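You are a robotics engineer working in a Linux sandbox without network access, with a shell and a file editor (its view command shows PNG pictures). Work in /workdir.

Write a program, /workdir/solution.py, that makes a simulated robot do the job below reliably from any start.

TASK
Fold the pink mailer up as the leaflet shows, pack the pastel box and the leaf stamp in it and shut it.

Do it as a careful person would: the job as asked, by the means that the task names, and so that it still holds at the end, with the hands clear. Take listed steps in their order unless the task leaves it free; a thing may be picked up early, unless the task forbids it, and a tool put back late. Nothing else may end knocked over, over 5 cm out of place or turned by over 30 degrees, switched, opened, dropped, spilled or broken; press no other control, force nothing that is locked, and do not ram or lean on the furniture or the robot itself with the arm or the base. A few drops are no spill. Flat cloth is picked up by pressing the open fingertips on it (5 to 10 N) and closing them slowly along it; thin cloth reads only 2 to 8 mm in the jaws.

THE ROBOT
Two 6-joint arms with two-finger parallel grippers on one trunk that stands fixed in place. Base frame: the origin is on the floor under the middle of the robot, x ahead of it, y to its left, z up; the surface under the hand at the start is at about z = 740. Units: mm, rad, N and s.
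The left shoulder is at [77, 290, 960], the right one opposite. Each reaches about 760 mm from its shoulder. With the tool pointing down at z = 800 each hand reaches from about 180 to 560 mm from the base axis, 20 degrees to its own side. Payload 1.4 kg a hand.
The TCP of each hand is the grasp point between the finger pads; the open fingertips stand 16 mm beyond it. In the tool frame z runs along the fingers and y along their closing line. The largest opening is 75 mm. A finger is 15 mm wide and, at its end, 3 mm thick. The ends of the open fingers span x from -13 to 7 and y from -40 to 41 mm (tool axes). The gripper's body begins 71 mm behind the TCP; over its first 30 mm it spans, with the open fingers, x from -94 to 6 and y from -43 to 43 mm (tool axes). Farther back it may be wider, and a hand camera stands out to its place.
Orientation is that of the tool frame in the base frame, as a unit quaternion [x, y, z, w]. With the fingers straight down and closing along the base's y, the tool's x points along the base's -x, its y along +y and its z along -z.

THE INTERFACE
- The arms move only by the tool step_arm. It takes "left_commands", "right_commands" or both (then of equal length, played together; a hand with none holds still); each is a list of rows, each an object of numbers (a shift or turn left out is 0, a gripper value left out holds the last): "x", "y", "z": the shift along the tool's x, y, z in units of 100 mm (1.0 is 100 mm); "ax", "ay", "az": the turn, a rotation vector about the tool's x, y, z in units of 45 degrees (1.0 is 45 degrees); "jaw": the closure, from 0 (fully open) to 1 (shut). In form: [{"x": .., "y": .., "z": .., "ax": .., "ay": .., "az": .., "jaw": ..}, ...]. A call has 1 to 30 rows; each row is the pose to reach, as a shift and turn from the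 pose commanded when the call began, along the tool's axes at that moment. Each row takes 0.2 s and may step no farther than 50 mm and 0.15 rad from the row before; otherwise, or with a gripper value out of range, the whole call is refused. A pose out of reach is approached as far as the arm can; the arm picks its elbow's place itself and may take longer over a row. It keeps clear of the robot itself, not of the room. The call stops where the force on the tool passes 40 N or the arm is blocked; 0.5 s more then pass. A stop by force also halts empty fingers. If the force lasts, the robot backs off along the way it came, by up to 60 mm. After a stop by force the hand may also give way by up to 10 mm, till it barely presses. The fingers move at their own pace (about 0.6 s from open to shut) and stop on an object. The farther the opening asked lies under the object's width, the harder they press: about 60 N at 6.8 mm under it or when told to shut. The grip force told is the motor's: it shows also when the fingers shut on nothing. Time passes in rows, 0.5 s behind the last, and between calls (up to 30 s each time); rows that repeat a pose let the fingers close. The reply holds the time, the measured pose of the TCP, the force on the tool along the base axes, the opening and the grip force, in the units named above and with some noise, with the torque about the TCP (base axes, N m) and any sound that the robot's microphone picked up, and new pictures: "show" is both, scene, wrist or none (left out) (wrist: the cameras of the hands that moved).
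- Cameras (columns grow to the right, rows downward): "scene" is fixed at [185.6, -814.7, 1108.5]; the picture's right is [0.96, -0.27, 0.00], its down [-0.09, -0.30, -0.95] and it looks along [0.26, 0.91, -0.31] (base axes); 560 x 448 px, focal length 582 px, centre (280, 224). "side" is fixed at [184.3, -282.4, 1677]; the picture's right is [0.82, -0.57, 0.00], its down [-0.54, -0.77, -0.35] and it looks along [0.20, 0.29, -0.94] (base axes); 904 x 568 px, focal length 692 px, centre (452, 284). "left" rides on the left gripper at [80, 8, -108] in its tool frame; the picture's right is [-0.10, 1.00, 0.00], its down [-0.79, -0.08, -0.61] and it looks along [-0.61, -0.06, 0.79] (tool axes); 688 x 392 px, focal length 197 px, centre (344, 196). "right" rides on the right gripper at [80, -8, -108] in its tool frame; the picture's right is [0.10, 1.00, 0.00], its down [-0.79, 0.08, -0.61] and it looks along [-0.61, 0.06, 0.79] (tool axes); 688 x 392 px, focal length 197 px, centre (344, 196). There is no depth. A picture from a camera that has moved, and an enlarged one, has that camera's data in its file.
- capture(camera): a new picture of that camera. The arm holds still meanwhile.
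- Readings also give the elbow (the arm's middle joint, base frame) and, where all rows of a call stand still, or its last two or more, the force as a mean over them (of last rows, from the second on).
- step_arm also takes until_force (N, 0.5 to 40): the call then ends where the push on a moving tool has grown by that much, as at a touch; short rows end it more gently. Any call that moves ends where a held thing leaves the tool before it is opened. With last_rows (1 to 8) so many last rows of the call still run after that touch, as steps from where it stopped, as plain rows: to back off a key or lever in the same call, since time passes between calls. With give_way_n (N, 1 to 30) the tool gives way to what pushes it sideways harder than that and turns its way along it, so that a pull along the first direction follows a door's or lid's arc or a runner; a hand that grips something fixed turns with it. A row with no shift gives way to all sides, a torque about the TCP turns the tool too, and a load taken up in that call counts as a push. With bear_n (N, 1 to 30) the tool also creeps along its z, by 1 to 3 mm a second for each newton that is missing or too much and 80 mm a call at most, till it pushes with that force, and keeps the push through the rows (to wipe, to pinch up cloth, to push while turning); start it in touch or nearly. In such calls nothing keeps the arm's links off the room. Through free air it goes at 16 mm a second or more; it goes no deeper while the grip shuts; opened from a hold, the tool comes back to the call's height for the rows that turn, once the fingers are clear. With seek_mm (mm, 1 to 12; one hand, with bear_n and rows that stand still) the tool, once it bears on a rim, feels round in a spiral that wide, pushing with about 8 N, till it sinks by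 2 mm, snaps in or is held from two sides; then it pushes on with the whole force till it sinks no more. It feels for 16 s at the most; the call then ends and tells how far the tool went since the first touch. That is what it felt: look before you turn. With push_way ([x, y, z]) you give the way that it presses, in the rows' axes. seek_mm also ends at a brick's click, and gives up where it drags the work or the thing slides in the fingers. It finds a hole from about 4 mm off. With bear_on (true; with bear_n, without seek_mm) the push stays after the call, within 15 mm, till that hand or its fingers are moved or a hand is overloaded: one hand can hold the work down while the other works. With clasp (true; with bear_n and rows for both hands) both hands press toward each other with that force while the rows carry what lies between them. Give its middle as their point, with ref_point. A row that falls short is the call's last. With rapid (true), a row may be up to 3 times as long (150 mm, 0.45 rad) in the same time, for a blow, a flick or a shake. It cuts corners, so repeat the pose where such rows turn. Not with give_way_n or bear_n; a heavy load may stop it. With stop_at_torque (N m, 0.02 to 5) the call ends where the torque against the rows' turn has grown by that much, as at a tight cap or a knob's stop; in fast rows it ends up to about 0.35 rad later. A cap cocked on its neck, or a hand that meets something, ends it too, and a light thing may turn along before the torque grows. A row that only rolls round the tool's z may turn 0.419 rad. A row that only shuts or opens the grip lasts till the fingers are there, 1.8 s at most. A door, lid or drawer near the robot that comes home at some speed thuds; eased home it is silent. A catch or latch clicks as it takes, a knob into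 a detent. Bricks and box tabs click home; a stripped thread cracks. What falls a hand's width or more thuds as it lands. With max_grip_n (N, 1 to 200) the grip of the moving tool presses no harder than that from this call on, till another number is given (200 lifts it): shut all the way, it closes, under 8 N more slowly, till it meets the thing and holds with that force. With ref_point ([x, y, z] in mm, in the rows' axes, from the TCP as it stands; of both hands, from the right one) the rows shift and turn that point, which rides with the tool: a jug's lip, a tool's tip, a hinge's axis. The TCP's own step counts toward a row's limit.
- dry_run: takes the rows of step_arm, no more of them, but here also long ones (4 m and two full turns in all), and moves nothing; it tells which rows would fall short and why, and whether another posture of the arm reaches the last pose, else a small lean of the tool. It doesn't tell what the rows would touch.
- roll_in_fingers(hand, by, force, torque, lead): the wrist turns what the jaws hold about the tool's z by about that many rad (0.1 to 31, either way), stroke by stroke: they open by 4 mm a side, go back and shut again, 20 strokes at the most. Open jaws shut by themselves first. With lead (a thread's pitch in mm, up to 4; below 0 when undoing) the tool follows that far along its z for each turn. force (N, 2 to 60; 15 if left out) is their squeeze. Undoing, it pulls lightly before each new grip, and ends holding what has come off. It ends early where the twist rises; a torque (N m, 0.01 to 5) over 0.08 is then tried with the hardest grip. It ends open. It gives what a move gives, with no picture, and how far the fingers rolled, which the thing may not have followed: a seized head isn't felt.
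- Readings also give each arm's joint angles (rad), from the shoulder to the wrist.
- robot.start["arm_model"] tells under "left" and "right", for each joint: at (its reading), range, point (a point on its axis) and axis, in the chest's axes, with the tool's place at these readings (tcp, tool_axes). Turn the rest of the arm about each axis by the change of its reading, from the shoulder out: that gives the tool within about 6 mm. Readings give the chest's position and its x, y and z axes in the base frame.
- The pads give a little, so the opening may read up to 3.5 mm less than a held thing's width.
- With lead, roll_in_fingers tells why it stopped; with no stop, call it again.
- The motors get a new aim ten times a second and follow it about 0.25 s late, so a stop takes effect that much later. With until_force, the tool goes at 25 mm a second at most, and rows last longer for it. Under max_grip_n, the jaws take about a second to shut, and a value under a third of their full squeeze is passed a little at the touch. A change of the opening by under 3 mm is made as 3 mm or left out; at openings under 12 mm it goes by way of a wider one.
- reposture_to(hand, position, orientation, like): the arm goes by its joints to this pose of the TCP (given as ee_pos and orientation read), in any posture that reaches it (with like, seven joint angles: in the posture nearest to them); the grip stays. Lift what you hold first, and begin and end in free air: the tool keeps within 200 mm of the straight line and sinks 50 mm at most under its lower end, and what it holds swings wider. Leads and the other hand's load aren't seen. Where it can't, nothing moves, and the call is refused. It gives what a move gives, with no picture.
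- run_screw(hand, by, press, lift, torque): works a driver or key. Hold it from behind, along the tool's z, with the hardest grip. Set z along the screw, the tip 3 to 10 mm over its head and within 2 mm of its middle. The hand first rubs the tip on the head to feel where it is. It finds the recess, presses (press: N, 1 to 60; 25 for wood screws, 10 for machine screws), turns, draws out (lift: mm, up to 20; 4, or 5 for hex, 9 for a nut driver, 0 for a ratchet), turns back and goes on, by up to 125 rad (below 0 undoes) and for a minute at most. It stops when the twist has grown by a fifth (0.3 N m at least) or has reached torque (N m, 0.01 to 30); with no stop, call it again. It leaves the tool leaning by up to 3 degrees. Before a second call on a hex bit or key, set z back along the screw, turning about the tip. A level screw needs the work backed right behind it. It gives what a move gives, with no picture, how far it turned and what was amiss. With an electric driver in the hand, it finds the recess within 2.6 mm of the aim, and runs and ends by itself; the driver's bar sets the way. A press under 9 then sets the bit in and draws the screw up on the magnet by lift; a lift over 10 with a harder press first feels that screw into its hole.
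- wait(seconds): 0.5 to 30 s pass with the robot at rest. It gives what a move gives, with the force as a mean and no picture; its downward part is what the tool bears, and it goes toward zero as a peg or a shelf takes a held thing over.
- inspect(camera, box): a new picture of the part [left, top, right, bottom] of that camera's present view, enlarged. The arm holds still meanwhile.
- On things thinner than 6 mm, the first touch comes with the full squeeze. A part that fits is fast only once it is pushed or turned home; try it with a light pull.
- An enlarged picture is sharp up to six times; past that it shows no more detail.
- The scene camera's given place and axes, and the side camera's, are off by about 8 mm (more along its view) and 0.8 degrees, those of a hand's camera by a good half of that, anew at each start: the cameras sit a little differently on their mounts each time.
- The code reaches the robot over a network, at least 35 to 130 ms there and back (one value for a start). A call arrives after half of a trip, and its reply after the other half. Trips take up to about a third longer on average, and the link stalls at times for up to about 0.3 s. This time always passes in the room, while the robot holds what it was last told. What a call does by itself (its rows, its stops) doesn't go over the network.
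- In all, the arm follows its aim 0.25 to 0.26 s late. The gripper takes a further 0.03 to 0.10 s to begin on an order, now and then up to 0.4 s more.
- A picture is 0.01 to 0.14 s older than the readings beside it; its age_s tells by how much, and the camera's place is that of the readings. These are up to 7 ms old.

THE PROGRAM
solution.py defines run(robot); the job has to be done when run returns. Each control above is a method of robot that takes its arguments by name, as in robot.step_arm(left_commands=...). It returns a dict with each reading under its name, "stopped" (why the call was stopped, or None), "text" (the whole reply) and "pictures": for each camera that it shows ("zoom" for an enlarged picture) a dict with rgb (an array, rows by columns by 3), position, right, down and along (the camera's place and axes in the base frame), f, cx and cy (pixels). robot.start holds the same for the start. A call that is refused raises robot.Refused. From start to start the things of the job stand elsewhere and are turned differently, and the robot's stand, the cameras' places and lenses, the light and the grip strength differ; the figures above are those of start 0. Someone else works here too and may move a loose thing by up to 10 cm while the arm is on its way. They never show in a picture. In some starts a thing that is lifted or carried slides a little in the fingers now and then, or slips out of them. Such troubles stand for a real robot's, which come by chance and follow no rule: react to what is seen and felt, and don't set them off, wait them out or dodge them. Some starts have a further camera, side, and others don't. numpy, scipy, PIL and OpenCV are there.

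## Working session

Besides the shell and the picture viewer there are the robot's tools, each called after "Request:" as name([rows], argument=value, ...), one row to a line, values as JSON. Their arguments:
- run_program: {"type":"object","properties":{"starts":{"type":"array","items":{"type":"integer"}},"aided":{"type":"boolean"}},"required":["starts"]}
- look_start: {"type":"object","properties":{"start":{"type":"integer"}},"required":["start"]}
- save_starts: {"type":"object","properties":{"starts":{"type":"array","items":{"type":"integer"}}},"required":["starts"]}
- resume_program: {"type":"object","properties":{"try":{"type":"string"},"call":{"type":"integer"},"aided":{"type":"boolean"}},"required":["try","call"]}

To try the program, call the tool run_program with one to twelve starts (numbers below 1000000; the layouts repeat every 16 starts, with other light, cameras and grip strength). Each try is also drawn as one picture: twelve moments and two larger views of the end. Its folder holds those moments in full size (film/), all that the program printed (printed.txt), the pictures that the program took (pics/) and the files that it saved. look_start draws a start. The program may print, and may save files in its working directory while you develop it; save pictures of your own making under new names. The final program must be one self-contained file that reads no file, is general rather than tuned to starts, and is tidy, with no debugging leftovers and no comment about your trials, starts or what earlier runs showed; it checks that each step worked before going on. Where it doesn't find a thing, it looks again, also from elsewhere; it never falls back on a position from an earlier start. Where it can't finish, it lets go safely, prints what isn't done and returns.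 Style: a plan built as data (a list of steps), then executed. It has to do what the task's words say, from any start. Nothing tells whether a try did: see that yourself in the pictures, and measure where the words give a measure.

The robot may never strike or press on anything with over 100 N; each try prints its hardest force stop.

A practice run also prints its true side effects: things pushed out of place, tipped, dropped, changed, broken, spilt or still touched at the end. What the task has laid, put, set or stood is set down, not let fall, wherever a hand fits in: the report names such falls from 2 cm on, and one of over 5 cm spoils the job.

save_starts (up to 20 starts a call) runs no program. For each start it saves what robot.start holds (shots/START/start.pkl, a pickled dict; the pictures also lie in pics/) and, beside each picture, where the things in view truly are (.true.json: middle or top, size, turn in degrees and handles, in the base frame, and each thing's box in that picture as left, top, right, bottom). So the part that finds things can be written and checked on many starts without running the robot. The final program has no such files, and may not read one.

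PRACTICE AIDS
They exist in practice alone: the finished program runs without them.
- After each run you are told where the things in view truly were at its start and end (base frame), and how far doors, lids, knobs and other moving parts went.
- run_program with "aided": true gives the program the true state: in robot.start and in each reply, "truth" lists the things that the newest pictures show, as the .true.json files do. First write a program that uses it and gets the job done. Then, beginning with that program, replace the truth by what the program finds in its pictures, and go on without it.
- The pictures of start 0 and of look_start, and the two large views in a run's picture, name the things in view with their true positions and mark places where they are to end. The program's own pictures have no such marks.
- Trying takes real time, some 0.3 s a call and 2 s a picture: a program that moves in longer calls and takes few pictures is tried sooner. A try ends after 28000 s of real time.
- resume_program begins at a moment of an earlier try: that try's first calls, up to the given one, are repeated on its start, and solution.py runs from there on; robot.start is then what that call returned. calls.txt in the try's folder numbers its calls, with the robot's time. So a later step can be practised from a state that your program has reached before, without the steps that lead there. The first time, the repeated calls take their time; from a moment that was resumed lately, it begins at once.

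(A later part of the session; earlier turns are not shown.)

Request:
run_program(starts=[124,125,126,127,128,129,130,131,132,133,134,135], aided=true)

```text
start 124: the program ran to its end; ended at 1078 s after 441 calls; force stops 0; side effects: none; picture: runs/084_start124/film.png
truly, at the start (base frame, mm): pink mailer middle [442.0, 13.0, 741.0], turned -60.0 degrees; pastel box middle [514.0, 311.0, 749.0], turned -84.0 degrees; pink mailer inside top [445.0, 15.0, 743.0], turned -60.0 degrees; leaf stamp middle [540.0, -353.0, 749.0], turned 123.0 degrees; yellow t-shirt middle [522.0, -573.0, 762.0], its own corners (two of the hem, then the upper outer ends) [[471.0, -580.0, 745.0], [490.0, -571.0, 742.0], [560.0, -630.0, 741.0], [438.0, -495.0, 741.0]], the middle of its top edge [570.0, -529.0, 742.0], 22% lying open; pink mailer left inner wall middle [348.0, 173.0, 741.0], turned to -0.0 degrees (shut 90.0, open 0.0); pink mailer left wall top middle [365.0, 145.0, 741.0], turned to -0.0 degrees (shut 90.0, open 0.0)
truly, at the end (base frame, mm): pink mailer middle [397.0, -1.0, 741.0], turned -90.0 degrees; pastel box middle [514.0, 311.0, 749.0], turned -84.0 degrees; pink mailer inside top [401.0, -1.0, 743.0], turned -90.0 degrees; leaf stamp middle [540.0, -353.0, 749.0], turned 123.0 degrees; pink mailer right inner wall middle [398.0, -149.0, 818.0], turned to 1.3 degrees (shut 90.0, open 0.0); pink mailer right wall top middle [398.0, -130.0, 792.0], turned to 1.4 degrees (shut 90.0, open 0.0); pink mailer right lid wing middle [451.0, -100.0, 853.0], turned to 0.8 degrees (shut 90.0, open 0.0); pink mailer left lid wing middle [451.0, 99.0, 852.0], turned to -0.0 degrees (shut 90.0, open 0.0); pink mailer left wall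 top middle [397.0, 85.0, 802.0], turned to 93.6 degrees (shut 90.0, open 0.0); pink mailer right outer wall middle [398.0, -108.0, 765.0], turned to 50.7 degrees (shut 90.0, open 0.0); pink mailer right front ear middle [368.0, -87.0, 771.0], turned to 86.4 degrees (shut 90.0, open 0.0); pink mailer left outer wall middle [397.0, 88.0, 772.0], turned to 89.5 degrees (shut 90.0, open 0.0); pink mailer left front ear middle [368.0, 84.0, 771.0], turned to 89.4 degrees (shut 90.0, open 0.0); pink mailer left inner wall middle [397.0, 81.0, 772.0], turned to 85.7 degrees (shut 90.0, open 0.0); pink mailer right back ear middle [427.0, -87.0, 771.0], turned to 87.2 degrees (shut 90.0, open 0.0); pink mailer left back ear middle [427.0, 85.0, 771.0], turned to 89.4 degrees (shut 90.0, open 0.0)
truly, parts that move: pink mailer left inner wall turns from 90 (shut) to 0 (open) degrees: -0 at the start, -0.1 to 104.9 on the way, 85.7 at the end; pink mailer left wall top turns from 90 (shut) to 0 (open) degrees: -0 at the start, -0 to 98.1 on the way, 93.6 at the end; pink mailer left outer wall turns from 90 (shut) to 0 (open) degrees: -0 at the start, -0.2 to 91.6 on the way, 89.5 at the end; pink mailer left back ear turns from 90 (shut) to 0 (open) degrees: 0 at the start, -27.8 to 153.3 on the way, 89.4 at the end; pink mailer right front ear turns from 90 (shut) to 0 (open) degrees: -0 at the start, -29.4 to 154.9 on the way, 86.4 at the end; pink mailer left front ear turns from 90 (shut) to 0 (open) degrees: -0 at the start, -29.4 to 158.5 on the way, 89.4 at the end; pink mailer left lid wing turns from 90 (shut) to 0 (open) degrees: 0 at the start, -0.1 to 0.1 on the way, -0 at the end; pink mailer right inner wall turns from 90 (shut) to 0 (open) degrees: -0 at the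 start, -0.1 to 12.9 on the way, 1.3 at the end
raise the front wall: injected
roll the left side wall over its ears: the fingers have missed the side strip
roll the left side wall over its ears: injected
roll the right side wall over its ears: the fingers have missed the side strip
roll the right side wall over its ears: the fingers have missed the side strip
roll the right side wall over its ears: the fingers have missed the side strip
roll the right side wall over its ears: the fingers have missed the side strip
roll the right side wall over its ears: the fingers have missed the side strip

start 125: the program ran to its end; ended at 1572 s after 637 calls; force stops 0; side effects: none; picture: runs/084_start125/film.png
truly, at the start (base frame, mm): pink mailer middle [480.0, 21.0, 741.0], turned -127.0 degrees; pastel box middle [537.0, 380.0, 749.0], turned -165.0 degrees; pink mailer inside top [483.0, 18.0, 743.0], turned -127.0 degrees; leaf stamp middle [479.0, -209.0, 749.0], turned -104.0 degrees; yellow t-shirt middle [522.0, -473.0, 762.0], its own corners (two of the hem, then the upper outer ends) [[471.0, -480.0, 745.0], [490.0, -471.0, 742.0], [560.0, -530.0, 741.0], [438.0, -395.0, 741.0]], the middle of its top edge [570.0, -429.0, 742.0], 22% lying open; pink mailer front wall middle [415.0, 70.0, 741.0], turned to 0.0 degrees (shut 90.0, open 0.0); pink mailer right front ear middle [351.0, -16.0, 741.0], turned to -0.0 degrees (shut 90.0, open 0.0); pink mailer left front ear middle [481.0, 155.0, 741.0], turned to -0.0 degrees (shut 90.0, open 0.0); pink mailer right outer wall middle [408.0, -74.0, 741.0], turned to -0.0 degrees (shut 90.0, open 0.0); pink mailer left outer wall middle [552.0, 115.0, 741.0], turned to -0.0 degrees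 (shut 90.0, open 0.0); pink mailer right wall top middle [387.0, -101.0, 741.0], turned to -0.0 degrees (shut 90.0, open 0.0); pink mailer left wall top middle [573.0, 142.0, 741.0], turned to -0.0 degrees (shut 90.0, open 0.0); pink mailer right inner wall middle [367.0, -127.0, 741.0], turned to -0.0 degrees (shut 90.0, open 0.0); pink mailer left inner wall middle [593.0, 168.0, 741.0], turned to -0.0 degrees (shut 90.0, open 0.0); pink mailer back wall middle [545.0, -29.0, 741.0], turned to -0.0 degrees (shut 90.0, open 0.0); pink mailer right back ear middle [479.0, -113.0, 741.0], turned to 0.0 degrees (shut 90.0, open 0.0)
truly, at the end (base frame, mm): pink mailer middle [366.0, 0.0, 741.0], turned -89.0 degrees; pastel box middle [364.0, 10.0, 752.0], turned 92.0 degrees; pink mailer inside top [370.0, 0.0, 743.0], turned -89.0 degrees; leaf stamp middle [361.0, -7.0, 770.0], turned -89.0 degrees; pink mailer left wall top middle [364.0, 85.0, 802.0], turned to 94.0 degrees (shut 90.0, open 0.0); pink mailer right wall top middle [368.0, -86.0, 802.0], turned to 94.1 degrees (shut 90.0, open 0.0); pink mailer left outer wall middle [363.0, 88.0, 772.0], turned to 89.6 degrees (shut 90.0, open 0.0); pink mailer right outer wall middle [368.0, -89.0, 772.0], turned to 89.6 degrees (shut 90.0, open 0.0); pink mailer left front ear middle [334.0, 84.0, 771.0], turned to 89.4 degrees (shut 90.0, open 0.0); pink mailer right front ear middle [339.0, -86.0, 771.0], turned to 89.4 degrees (shut 90.0, open 0.0); pink mailer left inner wall middle [364.0, 81.0, 772.0], turned to 85.3 degrees (shut 90.0, open 0.0); pink mailer left lid wing middle [365.0, 74.0, 779.0], turned to 95.7 degrees (shut 90.0, open 0.0); pink mailer right inner wall middle [368.0, -82.0, 772.0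], turned to 85.2 degrees (shut 90.0, open 0.0); pink mailer right lid wing middle [369.0, -76.0, 779.0], turned to 94.2 degrees (shut 90.0, open 0.0); pink mailer left back ear middle [392.0, 85.0, 770.0], turned to 89.5 degrees (shut 90.0, open 0.0); pink mailer right back ear middle [396.0, -85.0, 770.0], turned to 89.5 degrees (shut 90.0, open 0.0)
truly, parts that move: pink mailer front wall turns from 90 (shut) to 0 (open) degrees: 0 at the start, 0 to 148.7 on the way, 89.2 at the end; pink mailer right front ear turns from 90 (shut) to 0 (open) degrees: -0 at the start, -28.2 to 157.2 on the way, 89.4 at the end; pink mailer left front ear turns from 90 (shut) to 0 (open) degrees: -0 at the start, -28.2 to 157 on the way, 89.4 at the end; pink mailer right outer wall turns from 90 (shut) to 0 (open) degrees: -0 at the start, -0.2 to 90.9 on the way, 89.6 at the end; pink mailer left outer wall turns from 90 (shut) to 0 (open) degrees: -0 at the start, -0.2 to 91.3 on the way, 89.6 at the end; pink mailer right wall top turns from 90 (shut) to 0 (open) degrees: -0 at the start, -0 to 99.5 on the way, 94.1 at the end; pink mailer left wall top turns from 90 (shut) to 0 (open) degrees: -0 at the start, -0 to 94.8 on the way, 94 at the end; pink mailer right inner wall turns from 90 (shut) to 0 (open) degrees: -0 at the start, -0.1 to 107.2 on the way, 85.2 at the end
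roll the left side wall over its ears: stopped in row 3 (right hand): the arm was blocked (hand on something outside); the commanded pose is now the measured one
roll the left side wall over its ears: stopped in row 3 (right hand): the arm was blocked (hand on something outside); the commanded pose is now the measured one
roll the right side wall over its ears: stopped in row 8 (left hand): the arm was blocked (hand on something outside); the commanded pose is now the measured one
roll the right side wall over its ears: stopped in row 3 (left hand): the arm was blocked (hand on something outside); the commanded pose is now the measured one

start 126: the program ran to its end; ended at 828 s after 341 calls; force stops 0; side effects: none; picture: runs/084_start126/film.png
truly, at the start (base frame, mm): pink mailer middle [316.0, 75.0, 741.0], turned -101.0 degrees; pastel box middle [353.0, 379.0, 749.0], turned 86.0 degrees; pink mailer inside top [320.0, 74.0, 743.0], turned -101.0 degrees; leaf stamp middle [362.0, -282.0, 749.0], turned -84.0 degrees; pink mailer right wall top middle [286.0, -75.0, 741.0], turned to -0.0 degrees (shut 90.0, open 0.0); pink mailer right inner wall middle [279.0, -107.0, 741.0], turned to -0.0 degrees (shut 90.0, open 0.0); pink mailer right outer wall middle [293.0, -42.0, 741.0], turned to -0.0 degrees (shut 90.0, open 0.0); pink mailer right front ear middle [216.0, -14.0, 741.0], turned to -0.0 degrees (shut 90.0, open 0.0); pink mailer left wall top middle [346.0, 225.0, 741.0], turned to -0.0 degrees (shut 90.0, open 0.0); pink mailer left outer wall middle [340.0, 192.0, 741.0], turned to -0.0 degrees (shut 90.0, open 0.0); pink mailer right back ear middle [374.0, -46.0, 741.0], turned to 0.0 degrees (shut 90.0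, open 0.0); pink mailer left inner wall middle [353.0, 257.0, 741.0], turned to -0.0 degrees (shut 90.0, open 0.0); pink mailer left front ear middle [258.0, 196.0, 741.0], turned to -0.0 degrees (shut 90.0, open 0.0); pink mailer left back ear middle [416.0, 164.0, 741.0], turned to 0.0 degrees (shut 90.0, open 0.0); pink mailer front wall middle [236.0, 91.0, 741.0], turned to 0.0 degrees (shut 90.0, open 0.0); pink mailer back wall middle [397.0, 59.0, 741.0], turned to -0.0 degrees (shut 90.0, open 0.0)
truly, at the end (base frame, mm): pink mailer middle [413.0, 1.0, 742.0], turned -93.0 degrees; pastel box middle [353.0, 379.0, 749.0], turned 86.0 degrees; pink mailer inside top [417.0, 1.0, 743.0], turned -93.0 degrees; leaf stamp middle [358.0, -364.0, 749.0], turned -90.0 degrees; pink mailer right lid wing middle [465.0, -101.0, 852.0], turned to 0.3 degrees (shut 90.0, open 0.0); pink mailer right inner wall middle [404.0, -185.0, 742.0], turned to 0.0 degrees (shut 90.0, open 0.0); pink mailer left lid wing middle [474.0, 97.0, 852.0], turned to 1.4 degrees (shut 90.0, open 0.0); pink mailer left inner wall middle [422.0, 186.0, 742.0], turned to -0.1 degrees (shut 90.0, open 0.0); pink mailer right wall top middle [406.0, -152.0, 742.0], turned to 1.3 degrees (shut 90.0, open 0.0); pink mailer left wall top middle [421.0, 154.0, 742.0], turned to 0.9 degrees (shut 90.0, open 0.0); pink mailer left front ear middle [385.0, 89.0, 773.0], turned to 86.5 degrees (shut 90.0, open 0.0); pink mailer right front ear middle [376.0, -84.0, 773.0], turned to 87.1 degrees (shut 90.0, open 0.0); pink mailer right outer wall middle [408.0, -118.0, 742.0], turned to -0.0 degrees (shut 90.0, open 0.0); pink mailer right back ear middle [439.0, -87.0, 772.0], turned to 85.5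 degrees (shut 90.0, open 0.0); pink mailer left outer wall middle [419.0, 120.0, 741.0], turned to 0.0 degrees (shut 90.0, open 0.0); pink mailer left back ear middle [448.0, 86.0, 772.0], turned to 85.9 degrees (shut 90.0, open 0.0)
truly, parts that move: pink mailer right wall top turns from 90 (shut) to 0 (open) degrees: -0 at the start, -0.2 to 1.4 on the way, 1.3 at the end; pink mailer right inner wall turns from 90 (shut) to 0 (open) degrees: -0 at the start, -0.3 to -0 on the way, 0 at the end; pink mailer right outer wall turns from 90 (shut) to 0 (open) degrees: -0 at the start, -0.2 to 2 on the way, -0 at the end; pink mailer right front ear turns from 90 (shut) to 0 (open) degrees: -0 at the start, -6.4 to 156.4 on the way, 87.1 at the end; pink mailer left wall top turns from 90 (shut) to 0 (open) degrees: -0 at the start, -0 to 1.4 on the way, 0.9 at the end; pink mailer left outer wall turns from 90 (shut) to 0 (open) degrees: -0 at the start, -0.2 to 3 on the way, 0 at the end; pink mailer right back ear turns from 90 (shut) to 0 (open) degrees: 0 at the start, -28 to 154 on the way, 85.5 at the end; pink mailer left inner wall turns from 90 (shut) to 0 (open) degrees: -0 at the start, -0.1 to -0 on the way, -0.1 at the end
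raise the back wall: injected

start 127: the program ran to its end; ended at 863 s after 387 calls; force stops 0; side effects: swap box left front ear is still touched; picture: runs/084_start127/film.png
truly, at the start (base frame, mm): pink mailer middle [387.0, -31.0, 741.0], turned -69.0 degrees; pastel box middle [442.0, 305.0, 749.0], turned -114.0 degrees; pink mailer inside top [391.0, -30.0, 743.0], turned -69.0 degrees; leaf stamp middle [400.0, -322.0, 749.0], turned -44.0 degrees; pink mailer right front ear middle [351.0, -161.0, 741.0], turned to -0.0 degrees (shut 90.0, open 0.0); pink mailer right outer wall middle [430.0, -142.0, 741.0], turned to -0.0 degrees (shut 90.0, open 0.0); pink mailer right wall top middle [442.0, -174.0, 741.0], turned to -0.0 degrees (shut 90.0, open 0.0); pink mailer right inner wall middle [454.0, -205.0, 741.0], turned to -0.0 degrees (shut 90.0, open 0.0); pink mailer front wall middle [311.0, -61.0, 741.0], turned to 0.0 degrees (shut 90.0, open 0.0); pink mailer right back ear middle [501.0, -103.0, 741.0], turned to 0.0 degrees (shut 90.0, open 0.0); pink mailer left front ear middle [273.0, 40.0, 741.0], turned to -0.0 degrees (shut 90.0, open 0.0); pink mailer left wall top middle [332.0, 111.0, 741.0], turned to -0.0 degrees (shut 90.0, open 0.0); pink mailer left inner wall middle [320.0, 142.0, 741.0], turned to -0.0 degrees (shut 90.0, open 0.0); pink mailer left outer wall middle [344.0, 80.0, 741.0], turned to -0.0 degrees (shut 90.0, open 0.0); pink mailer back wall middle [464.0, -2.0, 741.0], turned to -0.0 degrees (shut 90.0, open 0.0); pink mailer left back ear middle [424.0, 98.0, 741.0], turned to 0.0 degrees (shut 90.0, open 0.0)
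truly, at the end (base frame, mm): pink mailer middle [324.0, -287.0, 837.0], turned -95.0 degrees; pastel box middle [530.0, 309.0, 749.0], turned 92.0 degrees; pink mailer inside top [327.0, -287.0, 834.0], turned -95.0 degrees; leaf stamp middle [400.0, -502.0, 749.0], turned 16.0 degrees; pink mailer left back ear middle [379.0, -204.0, 847.0], turned to 85.5 degrees (shut 90.0, open 0.0); pink mailer left outer wall middle [341.0, -176.0, 874.0], turned to 14.5 degrees (shut 90.0, open 0.0); pink mailer left front ear middle [340.0, -217.0, 916.0], turned to 75.4 degrees (shut 90.0, open 0.0); pink mailer left wall top middle [352.0, -147.0, 888.0], turned to 16.0 degrees (shut 90.0, open 0.0); pink mailer left inner wall middle [369.0, -124.0, 904.0], turned to -0.0 degrees (shut 90.0, open 0.0); pink mailer left lid wing middle [465.0, -200.0, 850.0], turned to 0.2 degrees (shut 90.0, open 0.0); pink mailer back wall middle [379.0, -282.0, 801.0], turned to 75.8 degrees (shut 90.0, open 0.0); pink mailer front wall middle [314.0, -306.0, 903.0], turned to 65.1 degrees (shut 90.0, open 0.0); pink mailer lid middle [456.0, -295.0, 822.0], turned to 0.3 degrees (shut 90.0, open 0.0); pink mailer tuck flap middle [529.0, -308.0, 842.0], turned to -0.0 degrees (shut 90.0, open 0.0); pink mailer right front ear middle [324.0, -386.0, 865.0], turned to 86.9 degrees (shut 90.0, open 0.0); pink mailer right lid wing middle [447.0, -390.0, 794.0], turned to 0.9 degrees (shut 90.0, open 0.0)
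truly, parts that move: pink mailer right front ear turns from 90 (shut) to 0 (open) degrees: -0 at the start, -28.8 to 156.3 on the way, 86.9 at the end; pink mailer right outer wall turns from 90 (shut) to 0 (open) degrees: -0 at the start, -0.2 to 1.4 on the way, 1 at the end; pink mailer right wall top turns from 90 (shut) to 0 (open) degrees: -0 at the start, -0 to 1.6 on the way, 1.3 at the end; pink mailer right inner wall turns from 90 (shut) to 0 (open) degrees: -0 at the start, -0 to -0 on the way, -0 at the end; pink mailer front wall turns from 90 (shut) to 0 (open) degrees: 0 at the start, 0 to 148.9 on the way, 65.1 at the end; pink mailer right back ear turns from 90 (shut) to 0 (open) degrees: 0 at the start, -30.1 to 158.8 on the way, 88.1 at the end; pink mailer left front ear turns from 90 (shut) to 0 (open) degrees: -0 at the start, -28.8 to 158.1 on the way, 75.4 at the end; pink mailer left wall top turns from 90 (shut) to 0 (open) degrees: -0 at the start, -0 to 40.2 on the way, 16 at the end
roll the left side wall over its ears: injected

start 128: the program ran to its end; ended at 937 s after 410 calls; force stops 0; side effects: swap box left front ear is still touched; picture: runs/084_start128/film.png
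truly, at the start (base frame, mm): pink mailer middle [389.0, -2.0, 741.0], turned -70.0 degrees; pastel box middle [403.0, 214.0, 749.0], turned 124.0 degrees; pink mailer inside top [392.0, 0.0, 743.0], turned -70.0 degrees; leaf stamp middle [378.0, -318.0, 749.0], turned -18.0 degrees; yellow t-shirt middle [422.0, -623.0, 762.0], its own corners (two of the hem, then the upper outer ends) [[371.0, -630.0, 745.0], [390.0, -621.0, 742.0], [460.0, -680.0, 741.0], [338.0, -545.0, 741.0]], the middle of its top edge [470.0, -579.0, 742.0], 22% lying open; pink mailer left inner wall middle [325.0, 173.0, 741.0], turned to 0.0 degrees (shut 90.0, open 0.0); pink mailer left wall top middle [336.0, 142.0, 741.0], turned to 0.0 degrees (shut 90.0, open 0.0); pink mailer left outer wall middle [348.0, 110.0, 741.0], turned to -0.0 degrees (shut 90.0, open 0.0); pink mailer left back ear middle [427.0, 127.0, 741.0], turned to 0.0 degrees (shut 90.0, open 0.0); pink mailer left front ear middle [276.0, 72.0, 741.0], turned to -0.0 degrees (shut 90.0, open 0.0)
truly, at the end (base frame, mm): pink mailer middle [314.0, -293.0, 831.0], turned -100.0 degrees; pastel box middle [533.0, 267.0, 749.0], turned 90.0 degrees; pink mailer inside top [318.0, -293.0, 829.0], turned -100.0 degrees; leaf stamp middle [379.0, -513.0, 749.0], turned 7.0 degrees; pink mailer left outer wall middle [349.0, -192.0, 870.0], turned to 39.4 degrees (shut 90.0, open 0.0); pink mailer left wall top middle [371.0, -173.0, 887.0], turned to 1.6 degrees (shut 90.0, open 0.0); pink mailer left back ear middle [376.0, -215.0, 839.0], turned to 86.5 degrees (shut 90.0, open 0.0); pink mailer left front ear middle [336.0, -222.0, 910.0], turned to 71.4 degrees (shut 90.0, open 0.0); pink mailer left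 inner wall middle [394.0, -155.0, 904.0], turned to 0.4 degrees (shut 90.0, open 0.0); pink mailer left lid wing middle [462.0, -216.0, 841.0], turned to 0.9 degrees (shut 90.0, open 0.0); pink mailer back wall middle [370.0, -292.0, 795.0], turned to 75.6 degrees (shut 90.0, open 0.0); pink mailer front wall middle [304.0, -310.0, 898.0], turned to 64.9 degrees (shut 90.0, open 0.0); pink mailer lid middle [446.0, -311.0, 815.0], turned to 0.2 degrees (shut 90.0, open 0.0); pink mailer tuck flap middle [518.0, -328.0, 833.0], turned to 0.0 degrees (shut 90.0, open 0.0); pink mailer right front ear middle [309.0, -391.0, 862.0], turned to 88.3 degrees (shut 90.0, open 0.0); pink mailer right back ear middle [348.0, -379.0, 793.0], turned to 86.0 degrees (shut 90.0, open 0.0)
truly, parts that move: pink mailer left inner wall turns from 90 (shut) to 0 (open) degrees: 0 at the start, -0.1 to 12.5 on the way, 0.4 at the end; pink mailer left wall top turns from 90 (shut) to 0 (open) degrees: 0 at the start, 0 to 15.2 on the way, 1.6 at the end; pink mailer left outer wall turns from 90 (shut) to 0 (open) degrees: -0 at the start, -0.2 to 90.7 on the way, 39.4 at the end; pink mailer left back ear turns from 90 (shut) to 0 (open) degrees: 0 at the start, -27.8 to 154.4 on the way, 86.5 at the end; pink mailer left front ear turns from 90 (shut) to 0 (open) degrees: -0 at the start, -27.2 to 158.9 on the way, 71.4 at the end; pink mailer right front ear turns from 90 (shut) to 0 (open) degrees: -0 at the start, -27.2 to 158.8 on the way, 88.3 at the end; pink mailer right inner wall turns from 90 (shut) to 0 (open) degrees: -0 at the start, -0.1 to -0 on the way, -0.1 at the end; pink mailer right wall top turns from 90 (shut) to 0 (open) degrees: -0 at the start, -0 to 1.6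 on the way, 1.2 at the end
roll the left side wall over its ears: injected

start 129: the program ran to its end; ended at 957 s after 403 calls; force stops 0; side effects: swap box right side is still touched; picture: runs/084_start129/film.png
truly, at the start (base frame, mm): pink mailer middle [324.0, -104.0, 741.0], turned -112.0 degrees; pastel box middle [292.0, 233.0, 749.0], turned -56.0 degrees; pink mailer inside top [327.0, -105.0, 743.0], turned -112.0 degrees; leaf stamp middle [366.0, -348.0, 749.0], turned -19.0 degrees; pink mailer right back ear middle [357.0, -234.0, 741.0], turned to 0.0 degrees (shut 90.0, open 0.0); pink mailer right outer wall middle [278.0, -214.0, 741.0], turned to -0.0 degrees (shut 90.0, open 0.0); pink mailer right wall top middle [265.0, -245.0, 741.0], turned to -0.0 degrees (shut 90.0, open 0.0); pink mailer back wall middle [400.0, -135.0, 741.0], turned to -0.0 degrees (shut 90.0, open 0.0); pink mailer right inner wall middle [253.0, -275.0, 741.0], turned to -0.0 degrees (shut 90.0, open 0.0); pink mailer right lid wing middle [436.0, -257.0, 741.0], turned to 0.0 degrees (shut 90.0, open 0.0); pink mailer right front ear middle [208.0, -172.0, 741.0], turned to -0.0 degrees (shut 90.0, open 0.0); pink mailer lid middle [474.0, -166.0, 741.0], turned to -0.0 degrees (shut 90.0, open 0.0); pink mailer left front ear middle [290.0, 27.0, 741.0], turned to -0.0 degrees (shut 90.0, open 0.0); pink mailer front wall middle [248.0, -72.0, 741.0], turned to 0.0 degrees (shut 90.0, open 0.0); pink mailer left outer wall middle [369.0, 6.0, 741.0], turned to -0.0 degrees (shut 90.0, open 0.0); pink mailer left wall top middle [382.0, 38.0, 741.0], turned to -0.0 degrees (shut 90.0, open 0.0)
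truly, at the end (base frame, mm): pink mailer middle [271.0, 104.0, 768.0], turned -132.0 degrees; pastel box middle [517.0, 272.0, 749.0], turned -90.0 degrees; pink mailer inside top [274.0, 102.0, 767.0], turned -132.0 degrees; leaf stamp middle [366.0, -348.0, 749.0], turned -19.0 degrees; pink mailer left inner wall middle [396.0, 184.0, 836.0], turned to 1.0 degrees (shut 90.0, open 0.0); pink mailer left wall top middle [375.0, 183.0, 811.0], turned to 10.7 degrees (shut 90.0, open 0.0); pink mailer left front ear middle [317.0, 180.0, 816.0], turned to 85.4 degrees (shut 90.0, open 0.0); pink mailer left outer wall middle [351.0, 177.0, 788.0], turned to 51.7 degrees (shut 90.0, open 0.0); pink mailer left back ear middle [369.0, 133.0, 777.0], turned to 84.9 degrees (shut 90.0, open 0.0); pink mailer left lid wing middle [437.0, 90.0, 807.0], turned to 0.7 degrees (shut 90.0, open 0.0); pink mailer front wall middle [243.0, 129.0, 823.0], turned to 73.6 degrees (shut 90.0, open 0.0); pink mailer right lid wing middle [306.0, -59.0, 807.0], turned to 0.3 degrees (shut 90.0, open 0.0); pink mailer tuck flap middle [418.0, -26.0, 851.0], turned to -0.0 degrees (shut 90.0, open 0.0); pink mailer back wall middle [323.0, 59.0, 760.0], turned to 66.7 degrees (shut 90.0, open 0.0); pink mailer lid middle [371.0, 16.0, 807.0], turned to -0.7 degrees (shut 90.0, open 0.0); pink mailer right front ear middle [202.0, 51.0, 817.0], turned to 87.7 degrees (shut 90.0, open 0.0)
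truly, parts that move: pink mailer right back ear turns from 90 (shut) to 0 (open) degrees: 0 at the start, -30.9 to 155.1 on the way, 85.9 at the end; pink mailer right outer wall turns from 90 (shut) to 0 (open) degrees: -0 at the start, -0.2 to 1.7 on the way, 0.2 at the end; pink mailer right wall top turns from 90 (shut) to 0 (open) degrees: -0 at the start, -0.3 to 1.4 on the way, 0.4 at the end; pink mailer back wall turns from 90 (shut) to 0 (open) degrees: -0 at the start, -0.1 to 149.1 on the way, 66.7 at the end; pink mailer right inner wall turns from 90 (shut) to 0 (open) degrees: -0 at the start, -0.4 to -0 on the way, -0.1 at the end; pink mailer right lid wing turns from 90 (shut) to 0 (open) degrees: 0 at the start, 0 to 0.5 on the way, 0.3 at the end; pink mailer right front ear turns from 90 (shut) to 0 (open) degrees: -0 at the start, -16.5 to 158.1 on the way, 87.7 at the end; pink mailer lid turns from 90 (shut) to 0 (open) degrees: -0 at the start, -0.7 to 1.4 on the way, -0.7 at the end
raise the back wall: injected
roll the left side wall over its ears: injected

start 130: the program ran to its end; ended at 1292 s after 536 calls; force stops 0; side effects: swap box right front ear is still touched; swap box right back ear is still touched; picture: runs/084_start130/film.png
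truly, at the start (base frame, mm): pink mailer middle [435.0, -46.0, 741.0], turned -65.0 degrees; pastel box middle [500.0, 301.0, 749.0], turned -116.0 degrees; pink mailer inside top [439.0, -45.0, 743.0], turned -65.0 degrees; leaf stamp middle [542.0, -297.0, 749.0], turned -4.0 degrees; pink mailer left inner wall middle [358.0, 123.0, 741.0], turned to -0.0 degrees (shut 90.0, open 0.0); pink mailer left wall top middle [371.0, 93.0, 741.0], turned to -0.0 degrees (shut 90.0, open 0.0); pink mailer left outer wall middle [385.0, 62.0, 741.0], turned to -0.0 degrees (shut 90.0, open 0.0); pink mailer left front ear middle [317.0, 18.0, 741.0], turned to -0.0 degrees (shut 90.0, open 0.0); pink mailer front wall middle [361.0, -80.0, 741.0], turned to 0.0 degrees (shut 90.0, open 0.0); pink mailer right front ear middle [406.0, -178.0, 741.0], turned to -0.0 degrees (shut 90.0, open 0.0); pink mailer left back ear middle [463.0, 85.0, 741.0], turned to 0.0 degrees (shut 90.0, open 0.0); pink mailer right outer wall middle [485.0, -155.0, 741.0], turned to -0.0 degrees (shut 90.0, open 0.0); pink mailer right wall top middle [499.0, -185.0, 741.0], turned to -0.0 degrees (shut 90.0, open 0.0); pink mailer back wall middle [510.0, -12.0, 741.0], turned to -0.0 degrees (shut 90.0, open 0.0); pink mailer left lid wing middle [541.0, 111.0, 741.0], turned to 0.0 degrees (shut 90.0, open 0.0); pink mailer right inner wall middle [512.0, -215.0, 741.0], turned to -0.0 degrees (shut 90.0, open 0.0)
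truly, at the end (base frame, mm): pink mailer middle [344.0, 271.0, 826.0], turned -89.0 degrees; pastel box middle [496.0, 360.0, 749.0], turned -1.0 degrees; pink mailer inside top [348.0, 271.0, 825.0], turned -89.0 degrees; leaf stamp middle [542.0, -297.0, 749.0], turned -4.0 degrees; pink mailer right back ear middle [387.0, 199.0, 865.0], turned to 95.2 degrees (shut 90.0, open 0.0); pink mailer right outer wall middle [358.0, 176.0, 886.0], turned to 38.9 degrees (shut 90.0, open 0.0); pink mailer right front ear middle [341.0, 209.0, 899.0], turned to 84.9 degrees (shut 90.0, open 0.0); pink mailer right wall top middle [372.0, 160.0, 912.0], turned to 19.2 degrees (shut 90.0, open 0.0); pink mailer right inner wall middle [390.0, 154.0, 940.0], turned to 1.1 degrees (shut 90.0, open 0.0); pink mailer right lid wing middle [457.0, 206.0, 916.0], turned to 0.7 degrees (shut 90.0, open 0.0); pink mailer back wall middle [404.0, 269.0, 819.0], turned to 88.9 degrees (shut 90.0, open 0.0); pink mailer front wall middle [322.0, 294.0, 877.0], turned to 89.9 degrees (shut 90.0, open 0.0); pink mailer lid middle [455.0, 296.0, 875.0], turned to -0.4 degrees (shut 90.0, open 0.0); pink mailer left inner wall middle [362.0, 356.0, 815.0], turned to 87.6 degrees (shut 90.0, open 0.0); pink mailer left back ear middle [384.0, 352.0, 796.0], turned to 89.4 degrees (shut 90.0, open 0.0); pink mailer left wall top middle [380.0, 369.0, 835.0], turned to 91.7 degrees (shut 90.0, open 0.0)
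truly, parts that move: pink mailer left inner wall turns from 90 (shut) to 0 (open) degrees: -0 at the start, -0.1 to 122 on the way, 87.6 at the end; pink mailer left wall top turns from 90 (shut) to 0 (open) degrees: -0 at the start, -0 to 94.4 on the way, 91.7 at the end; pink mailer left outer wall turns from 90 (shut) to 0 (open) degrees: -0 at the start, -0.2 to 91.3 on the way, 89.5 at the end; pink mailer left front ear turns from 90 (shut) to 0 (open) degrees: -0 at the start, -27.8 to 156.8 on the way, 89.4 at the end; pink mailer front wall turns from 90 (shut) to 0 (open) degrees: 0 at the start, 0 to 148.5 on the way, 89.9 at the end; pink mailer right front ear turns from 90 (shut) to 0 (open) degrees: -0 at the start, -27.8 to 155.9 on the way, 84.9 at the end; pink mailer left back ear turns from 90 (shut) to 0 (open) degrees: 0 at the start, -27.8 to 153.3 on the way, 89.4 at the end; pink mailer right outer wall turns from 90 (shut) to 0 (open) degrees: -0 at the start, -0.2 to 90.8 on the way, 38.9 at the end
roll the left side wall over its ears: injected
roll the left side wall over its ears: stopped in row 3 (right hand): the arm was blocked (hand on something outside); the commanded pose is now the measured one
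roll the right side wall over its ears: the fingers have missed the side strip
roll the right side wall over its ears: the fingers have missed the side strip
roll the right side wall over its ears: the fingers have missed the side strip
roll the right side wall over its ears: the fingers have missed the side strip
roll the right side wall over its ears: stopped in row 3 (left hand): the arm was blocked (hand on something outside); the commanded pose is now the measured one

start 131: the program ran to its end; ended at 1033 s after 444 calls; force stops 1, the hardest at 40 N; side effects: swap box left front ear is still touched; picture: runs/084_start131/film.png
truly, at the start (base frame, mm): pink mailer middle [375.0, -65.0, 741.0], turned -95.0 degrees; pastel box middle [371.0, 290.0, 749.0], turned -29.0 degrees; pink mailer inside top [379.0, -66.0, 743.0], turned -95.0 degrees; leaf stamp middle [412.0, -328.0, 749.0], turned -77.0 degrees; pink mailer left front ear middle [303.0, 48.0, 741.0], turned to -0.0 degrees (shut 90.0, open 0.0); pink mailer left inner wall middle [389.0, 120.0, 741.0], turned to -0.0 degrees (shut 90.0, open 0.0); pink mailer left wall top middle [387.0, 87.0, 741.0], turned to -0.0 degrees (shut 90.0, open 0.0); pink mailer left outer wall middle [384.0, 53.0, 741.0], turned to -0.0 degrees (shut 90.0, open 0.0); pink mailer right front ear middle [286.0, -166.0, 741.0], turned to -0.0 degrees (shut 90.0, open 0.0); pink mailer right outer wall middle [365.0, -184.0, 741.0], turned to -0.0 degrees (shut 90.0, open 0.0); pink mailer front wall middle [293.0, -59.0, 741.0], turned to 0.0 degrees (shut 90.0, open 0.0); pink mailer right wall top middle [363.0, -218.0, 741.0], turned to -0.0 degrees (shut 90.0, open 0.0); pink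 mailer left back ear middle [463.0, 35.0, 741.0], turned to 0.0 degrees (shut 90.0, open 0.0); pink mailer right inner wall middle [360.0, -251.0, 741.0], turned to -0.0 degrees (shut 90.0, open 0.0); pink mailer right back ear middle [447.0, -179.0, 741.0], turned to 0.0 degrees (shut 90.0, open 0.0); pink mailer back wall middle [457.0, -72.0, 741.0], turned to -0.0 degrees (shut 90.0, open 0.0)
truly, at the end (base frame, mm): pink mailer middle [303.0, -293.0, 827.0], turned -103.0 degrees; pastel box middle [503.0, 365.0, 749.0], turned 0.0 degrees; pink mailer inside top [307.0, -293.0, 824.0], turned -103.0 degrees; leaf stamp middle [359.0, -420.0, 749.0], turned 79.0 degrees; pink mailer left wall top middle [371.0, -178.0, 878.0], turned to 9.7 degrees (shut 90.0, open 0.0); pink mailer left outer wall middle [346.0, -194.0, 862.0], turned to 42.2 degrees (shut 90.0, open 0.0); pink mailer left front ear middle [332.0, -221.0, 904.0], turned to 69.2 degrees (shut 90.0, open 0.0); pink mailer left inner wall middle [397.0, -168.0, 895.0], turned to 1.1 degrees (shut 90.0, open 0.0); pink mailer left back ear middle [370.0, -218.0, 830.0], turned to 86.6 degrees (shut 90.0, open 0.0); pink mailer left lid wing middle [456.0, -224.0, 827.0], turned to 0.1 degrees (shut 90.0, open 0.0); pink mailer front wall middle [295.0, -308.0, 895.0], turned to 64.4 degrees (shut 90.0, open 0.0); pink mailer back wall middle [357.0, -296.0, 788.0], turned to 74.1 degrees (shut 90.0, open 0.0); pink mailer lid middle [433.0, -318.0, 803.0], turned to 0.2 degrees (shut 90.0, open 0.0); pink mailer right front ear middle [293.0, -390.0, 860.0], turned to 86.2 degrees (shut 90.0, open 0.0); pink mailer right back ear middle [331.0, -381.0, 789.0], turned to 86.3 degrees (shut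 90.0, open 0.0); pink mailer tuck flap middle [506.0, -339.0, 817.0], turned to 0.0 degrees (shut 90.0, open 0.0)
truly, parts that move: pink mailer left front ear turns from 90 (shut) to 0 (open) degrees: -0 at the start, -27.9 to 157.3 on the way, 69.2 at the end; pink mailer left inner wall turns from 90 (shut) to 0 (open) degrees: -0 at the start, -0.1 to 12.3 on the way, 1.1 at the end; pink mailer left wall top turns from 90 (shut) to 0 (open) degrees: -0 at the start, -0 to 24.6 on the way, 9.7 at the end; pink mailer left outer wall turns from 90 (shut) to 0 (open) degrees: -0 at the start, -0.2 to 91.2 on the way, 42.2 at the end; pink mailer right front ear turns from 90 (shut) to 0 (open) degrees: -0 at the start, -27.9 to 155.5 on the way, 86.2 at the end; pink mailer right outer wall turns from 90 (shut) to 0 (open) degrees: -0 at the start, -0.2 to 2.1 on the way, 0.2 at the end; pink mailer front wall turns from 90 (shut) to 0 (open) degrees: 0 at the start, 0 to 148.7 on the way, 64.4 at the end; pink mailer right wall top turns from 90 (shut) to 0 (open) degrees: -0 at the start, -0 to 1.6 on the way, 0.6 at the end
raise the back wall: injected
roll the left side wall over its ears: stopped in row 8 (left hand): the force on the tool passed its limit at 40 N (the readings are from after the stop); the commanded pose is now the measured one
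roll the left side wall over its ears: the fingers have missed the side strip
roll the left side wall over its ears: stopped in row 3 (right hand): the arm was blocked (hand on something outside); the commanded pose is now the measured one

start 132: the program ran to its end; ended at 875 s after 371 calls; force stops 1, the hardest at 40 N; side effects: swap box left front ear is still touched; swap box front is still touched; picture: runs/084_start132/film.png
truly, at the start (base frame, mm): pink mailer middle [253.0, -47.0, 741.0], turned -113.0 degrees; pastel box middle [300.0, 261.0, 749.0], turned -157.0 degrees; pink mailer inside top [257.0, -49.0, 743.0], turned -113.0 degrees; leaf stamp middle [315.0, -364.0, 749.0], turned 52.0 degrees; pink mailer left wall top middle [313.0, 93.0, 741.0], turned to -0.0 degrees (shut 90.0, open 0.0); pink mailer right lid wing middle [363.0, -202.0, 741.0], turned to 0.0 degrees (shut 90.0, open 0.0); pink mailer left inner wall middle [326.0, 124.0, 741.0], turned to -0.0 degrees (shut 90.0, open 0.0); pink mailer left outer wall middle [300.0, 62.0, 741.0], turned to -0.0 degrees (shut 90.0, open 0.0); pink mailer right back ear middle [285.0, -178.0, 741.0], turned to 0.0 degrees (shut 90.0, open 0.0); pink mailer left back ear middle [369.0, 20.0, 741.0], turned to 0.0 degrees (shut 90.0, open 0.0); pink mailer lid middle [402.0, -111.0, 741.0], turned to -0.0 degrees (shut 90.0, open 0.0); pink mailer left front ear middle [221.0, 83.0, 741.0], turned to -0.0 degrees (shut 90.0, open 0.0); pink mailer back wall middle [329.0, -79.0, 741.0], turned to -0.0 degrees (shut 90.0, open 0.0); pink mailer right outer wall middle [206.0, -157.0, 741.0], turned to -0.0 degrees (shut 90.0, open 0.0); pink mailer tuck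 flap middle [473.0, -141.0, 741.0], turned to -0.0 degrees (shut 90.0, open 0.0); pink mailer right wall top middle [193.0, -188.0, 741.0], turned to -0.0 degrees (shut 90.0, open 0.0)
truly, at the end (base frame, mm): pink mailer middle [395.0, -295.0, 835.0], turned -73.0 degrees; pastel box middle [528.0, 276.0, 749.0], turned 88.0 degrees; pink mailer inside top [399.0, -294.0, 833.0], turned -73.0 degrees; leaf stamp middle [315.0, -364.0, 749.0], turned 52.0 degrees; pink mailer left front ear middle [358.0, -211.0, 891.0], turned to 79.4 degrees (shut 90.0, open 0.0); pink mailer left outer wall middle [378.0, -186.0, 848.0], turned to 47.8 degrees (shut 90.0, open 0.0); pink mailer left wall top middle [387.0, -158.0, 866.0], turned to 1.3 degrees (shut 90.0, open 0.0); pink mailer left back ear middle [417.0, -197.0, 833.0], turned to 85.5 degrees (shut 90.0, open 0.0); pink mailer left inner wall middle [397.0, -133.0, 885.0], turned to 1.3 degrees (shut 90.0, open 0.0); pink mailer front wall middle [363.0, -302.0, 899.0], turned to 59.4 degrees (shut 90.0, open 0.0); pink mailer back wall middle [456.0, -277.0, 818.0], turned to 76.8 degrees (shut 90.0, open 0.0); pink mailer left lid wing middle [489.0, -161.0, 862.0], turned to 1.0 degrees (shut 90.0, open 0.0); pink mailer lid middle [518.0, -256.0, 865.0], turned to 0.3 degrees (shut 90.0, open 0.0); pink mailer right front ear middle [409.0, -379.0, 896.0], turned to 86.3 degrees (shut 90.0, open 0.0); pink mailer right back ear middle [468.0, -363.0, 838.0], turned to 85.2 degrees (shut 90.0, open 0.0); pink mailer right outer wall middle [430.0, -408.0, 839.0], turned to 0.1 degrees (shut 90.0, open 0.0)
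truly, parts that move: pink mailer left wall top turns from 90 (shut) to 0 (open) degrees: -0 at the start, -0 to 14.7 on the way, 1.3 at the end; pink mailer right lid wing turns from 90 (shut) to 0 (open) degrees: 0 at the start, 0 to 0.5 on the way, 0.4 at the end; pink mailer left inner wall turns from 90 (shut) to 0 (open) degrees: -0 at the start, -0 to 13.9 on the way, 1.3 at the end; pink mailer left outer wall turns from 90 (shut) to 0 (open) degrees: -0 at the start, -0.2 to 91.1 on the way, 47.8 at the end; pink mailer right back ear turns from 90 (shut) to 0 (open) degrees: 0 at the start, -29.1 to 153.9 on the way, 85.2 at the end; pink mailer left back ear turns from 90 (shut) to 0 (open) degrees: 0 at the start, -29.1 to 154.3 on the way, 85.5 at the end; pink mailer lid turns from 90 (shut) to 0 (open) degrees: -0 at the start, -0.8 to 1.5 on the way, 0.3 at the end; pink mailer left front ear turns from 90 (shut) to 0 (open) degrees: -0 at the start, -27.8 to 159 on the way, 79.4 at the end
roll the left side wall over its ears: stopped in row 8 (right hand): the arm was blocked (hand on something outside); the commanded pose is now the measured one
roll the left side wall over its ears: stopped in row 9 (left hand): the force on the tool passed its limit at 40 N (the readings are from after the stop); the commanded pose is now the measured one

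start 133: the program ran to its end; ended at 1236 s after 498 calls; force stops 0; side effects: none; picture: runs/084_start133/film.png
truly, at the start (base frame, mm): pink mailer middle [475.0, 0.0, 741.0], turned -54.0 degrees; pastel box middle [535.0, 397.0, 749.0], turned -69.0 degrees; pink mailer inside top [478.0, 2.0, 743.0], turned -54.0 degrees; leaf stamp middle [515.0, -195.0, 749.0], turned -39.0 degrees; yellow t-shirt middle [572.0, -473.0, 762.0], its own corners (two of the hem, then the upper outer ends) [[521.0, -480.0, 745.0], [540.0, -471.0, 742.0], [610.0, -530.0, 741.0], [488.0, -395.0, 741.0]], the middle of its top edge [620.0, -429.0, 742.0], 22% lying open; pink mailer right front ear middle [473.0, -134.0, 741.0], turned to -0.0 degrees (shut 90.0, open 0.0)
truly, at the end (base frame, mm): pink mailer middle [411.0, -10.0, 741.0], turned -90.0 degrees; pastel box middle [535.0, 397.0, 749.0], turned -69.0 degrees; pink mailer inside top [415.0, -10.0, 743.0], turned -90.0 degrees; leaf stamp middle [426.0, -374.0, 749.0], turned -1.0 degrees; pink mailer right inner wall middle [411.0, -159.0, 818.0], turned to 1.4 degrees (shut 90.0, open 0.0); pink mailer right wall top middle [411.0, -139.0, 791.0], turned to 1.4 degrees (shut 90.0, open 0.0); pink mailer left lid wing middle [465.0, 90.0, 852.0], turned to 0.7 degrees (shut 90.0, open 0.0); pink mailer right lid wing middle [465.0, -109.0, 852.0], turned to 0.8 degrees (shut 90.0, open 0.0); pink mailer left wall top middle [411.0, 75.0, 802.0], turned to 93.9 degrees (shut 90.0, open 0.0); pink mailer right outer wall middle [411.0, -118.0, 765.0], turned to 50.6 degrees (shut 90.0, open 0.0); pink mailer right front ear middle [382.0, -96.0, 771.0], turned to 87.9 degrees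 (shut 90.0, open 0.0); pink mailer left outer wall middle [411.0, 79.0, 772.0], turned to 89.6 degrees (shut 90.0, open 0.0); pink mailer left front ear middle [382.0, 75.0, 771.0], turned to 89.4 degrees (shut 90.0, open 0.0); pink mailer left inner wall middle [411.0, 72.0, 772.0], turned to 85.4 degrees (shut 90.0, open 0.0); pink mailer right back ear middle [441.0, -97.0, 771.0], turned to 85.2 degrees (shut 90.0, open 0.0); pink mailer left back ear middle [441.0, 75.0, 771.0], turned to 89.4 degrees (shut 90.0, open 0.0)
truly, parts that move: pink mailer right front ear turns from 90 (shut) to 0 (open) degrees: -0 at the start, -28 to 157 on the way, 87.9 at the end; pink mailer left inner wall turns from 90 (shut) to 0 (open) degrees: -0 at the start, -0.1 to 112.8 on the way, 85.4 at the end; pink mailer left wall top turns from 90 (shut) to 0 (open) degrees: -0 at the start, -0 to 94.6 on the way, 93.9 at the end; pink mailer left outer wall turns from 90 (shut) to 0 (open) degrees: -0 at the start, -0.2 to 91.5 on the way, 89.6 at the end; pink mailer left back ear turns from 90 (shut) to 0 (open) degrees: 0 at the start, -26.7 to 155.5 on the way, 89.4 at the end; pink mailer left lid wing turns from 90 (shut) to 0 (open) degrees: 0 at the start, 0 to 2.8 on the way, 0.7 at the end; pink mailer left front ear turns from 90 (shut) to 0 (open) degrees: -0 at the start, -28 to 158.6 on the way, 89.4 at the end; pink mailer front wall turns from 90 (shut) to 0 (open) degrees: 0 at the start, 0 to 148.7 on the way, 88.8 at the end
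roll the left side wall over its ears: the fingers have missed the side strip
roll the left side wall over its ears: the fingers have missed the side strip
roll the left side wall over its ears: the fingers have missed the side strip
roll the left side wall over its ears: stopped in row 8 (right hand): the arm was blocked (hand on something outside); the commanded pose is now the measured one
roll the right side wall over its ears: the fingers have missed the side strip
roll the right side wall over its ears: the fingers have missed the side strip
roll the right side wall over its ears: the fingers have missed the side strip
roll the right side wall over its ears: the fingers have missed the side strip
roll the right side wall over its ears: the fingers have missed the side strip

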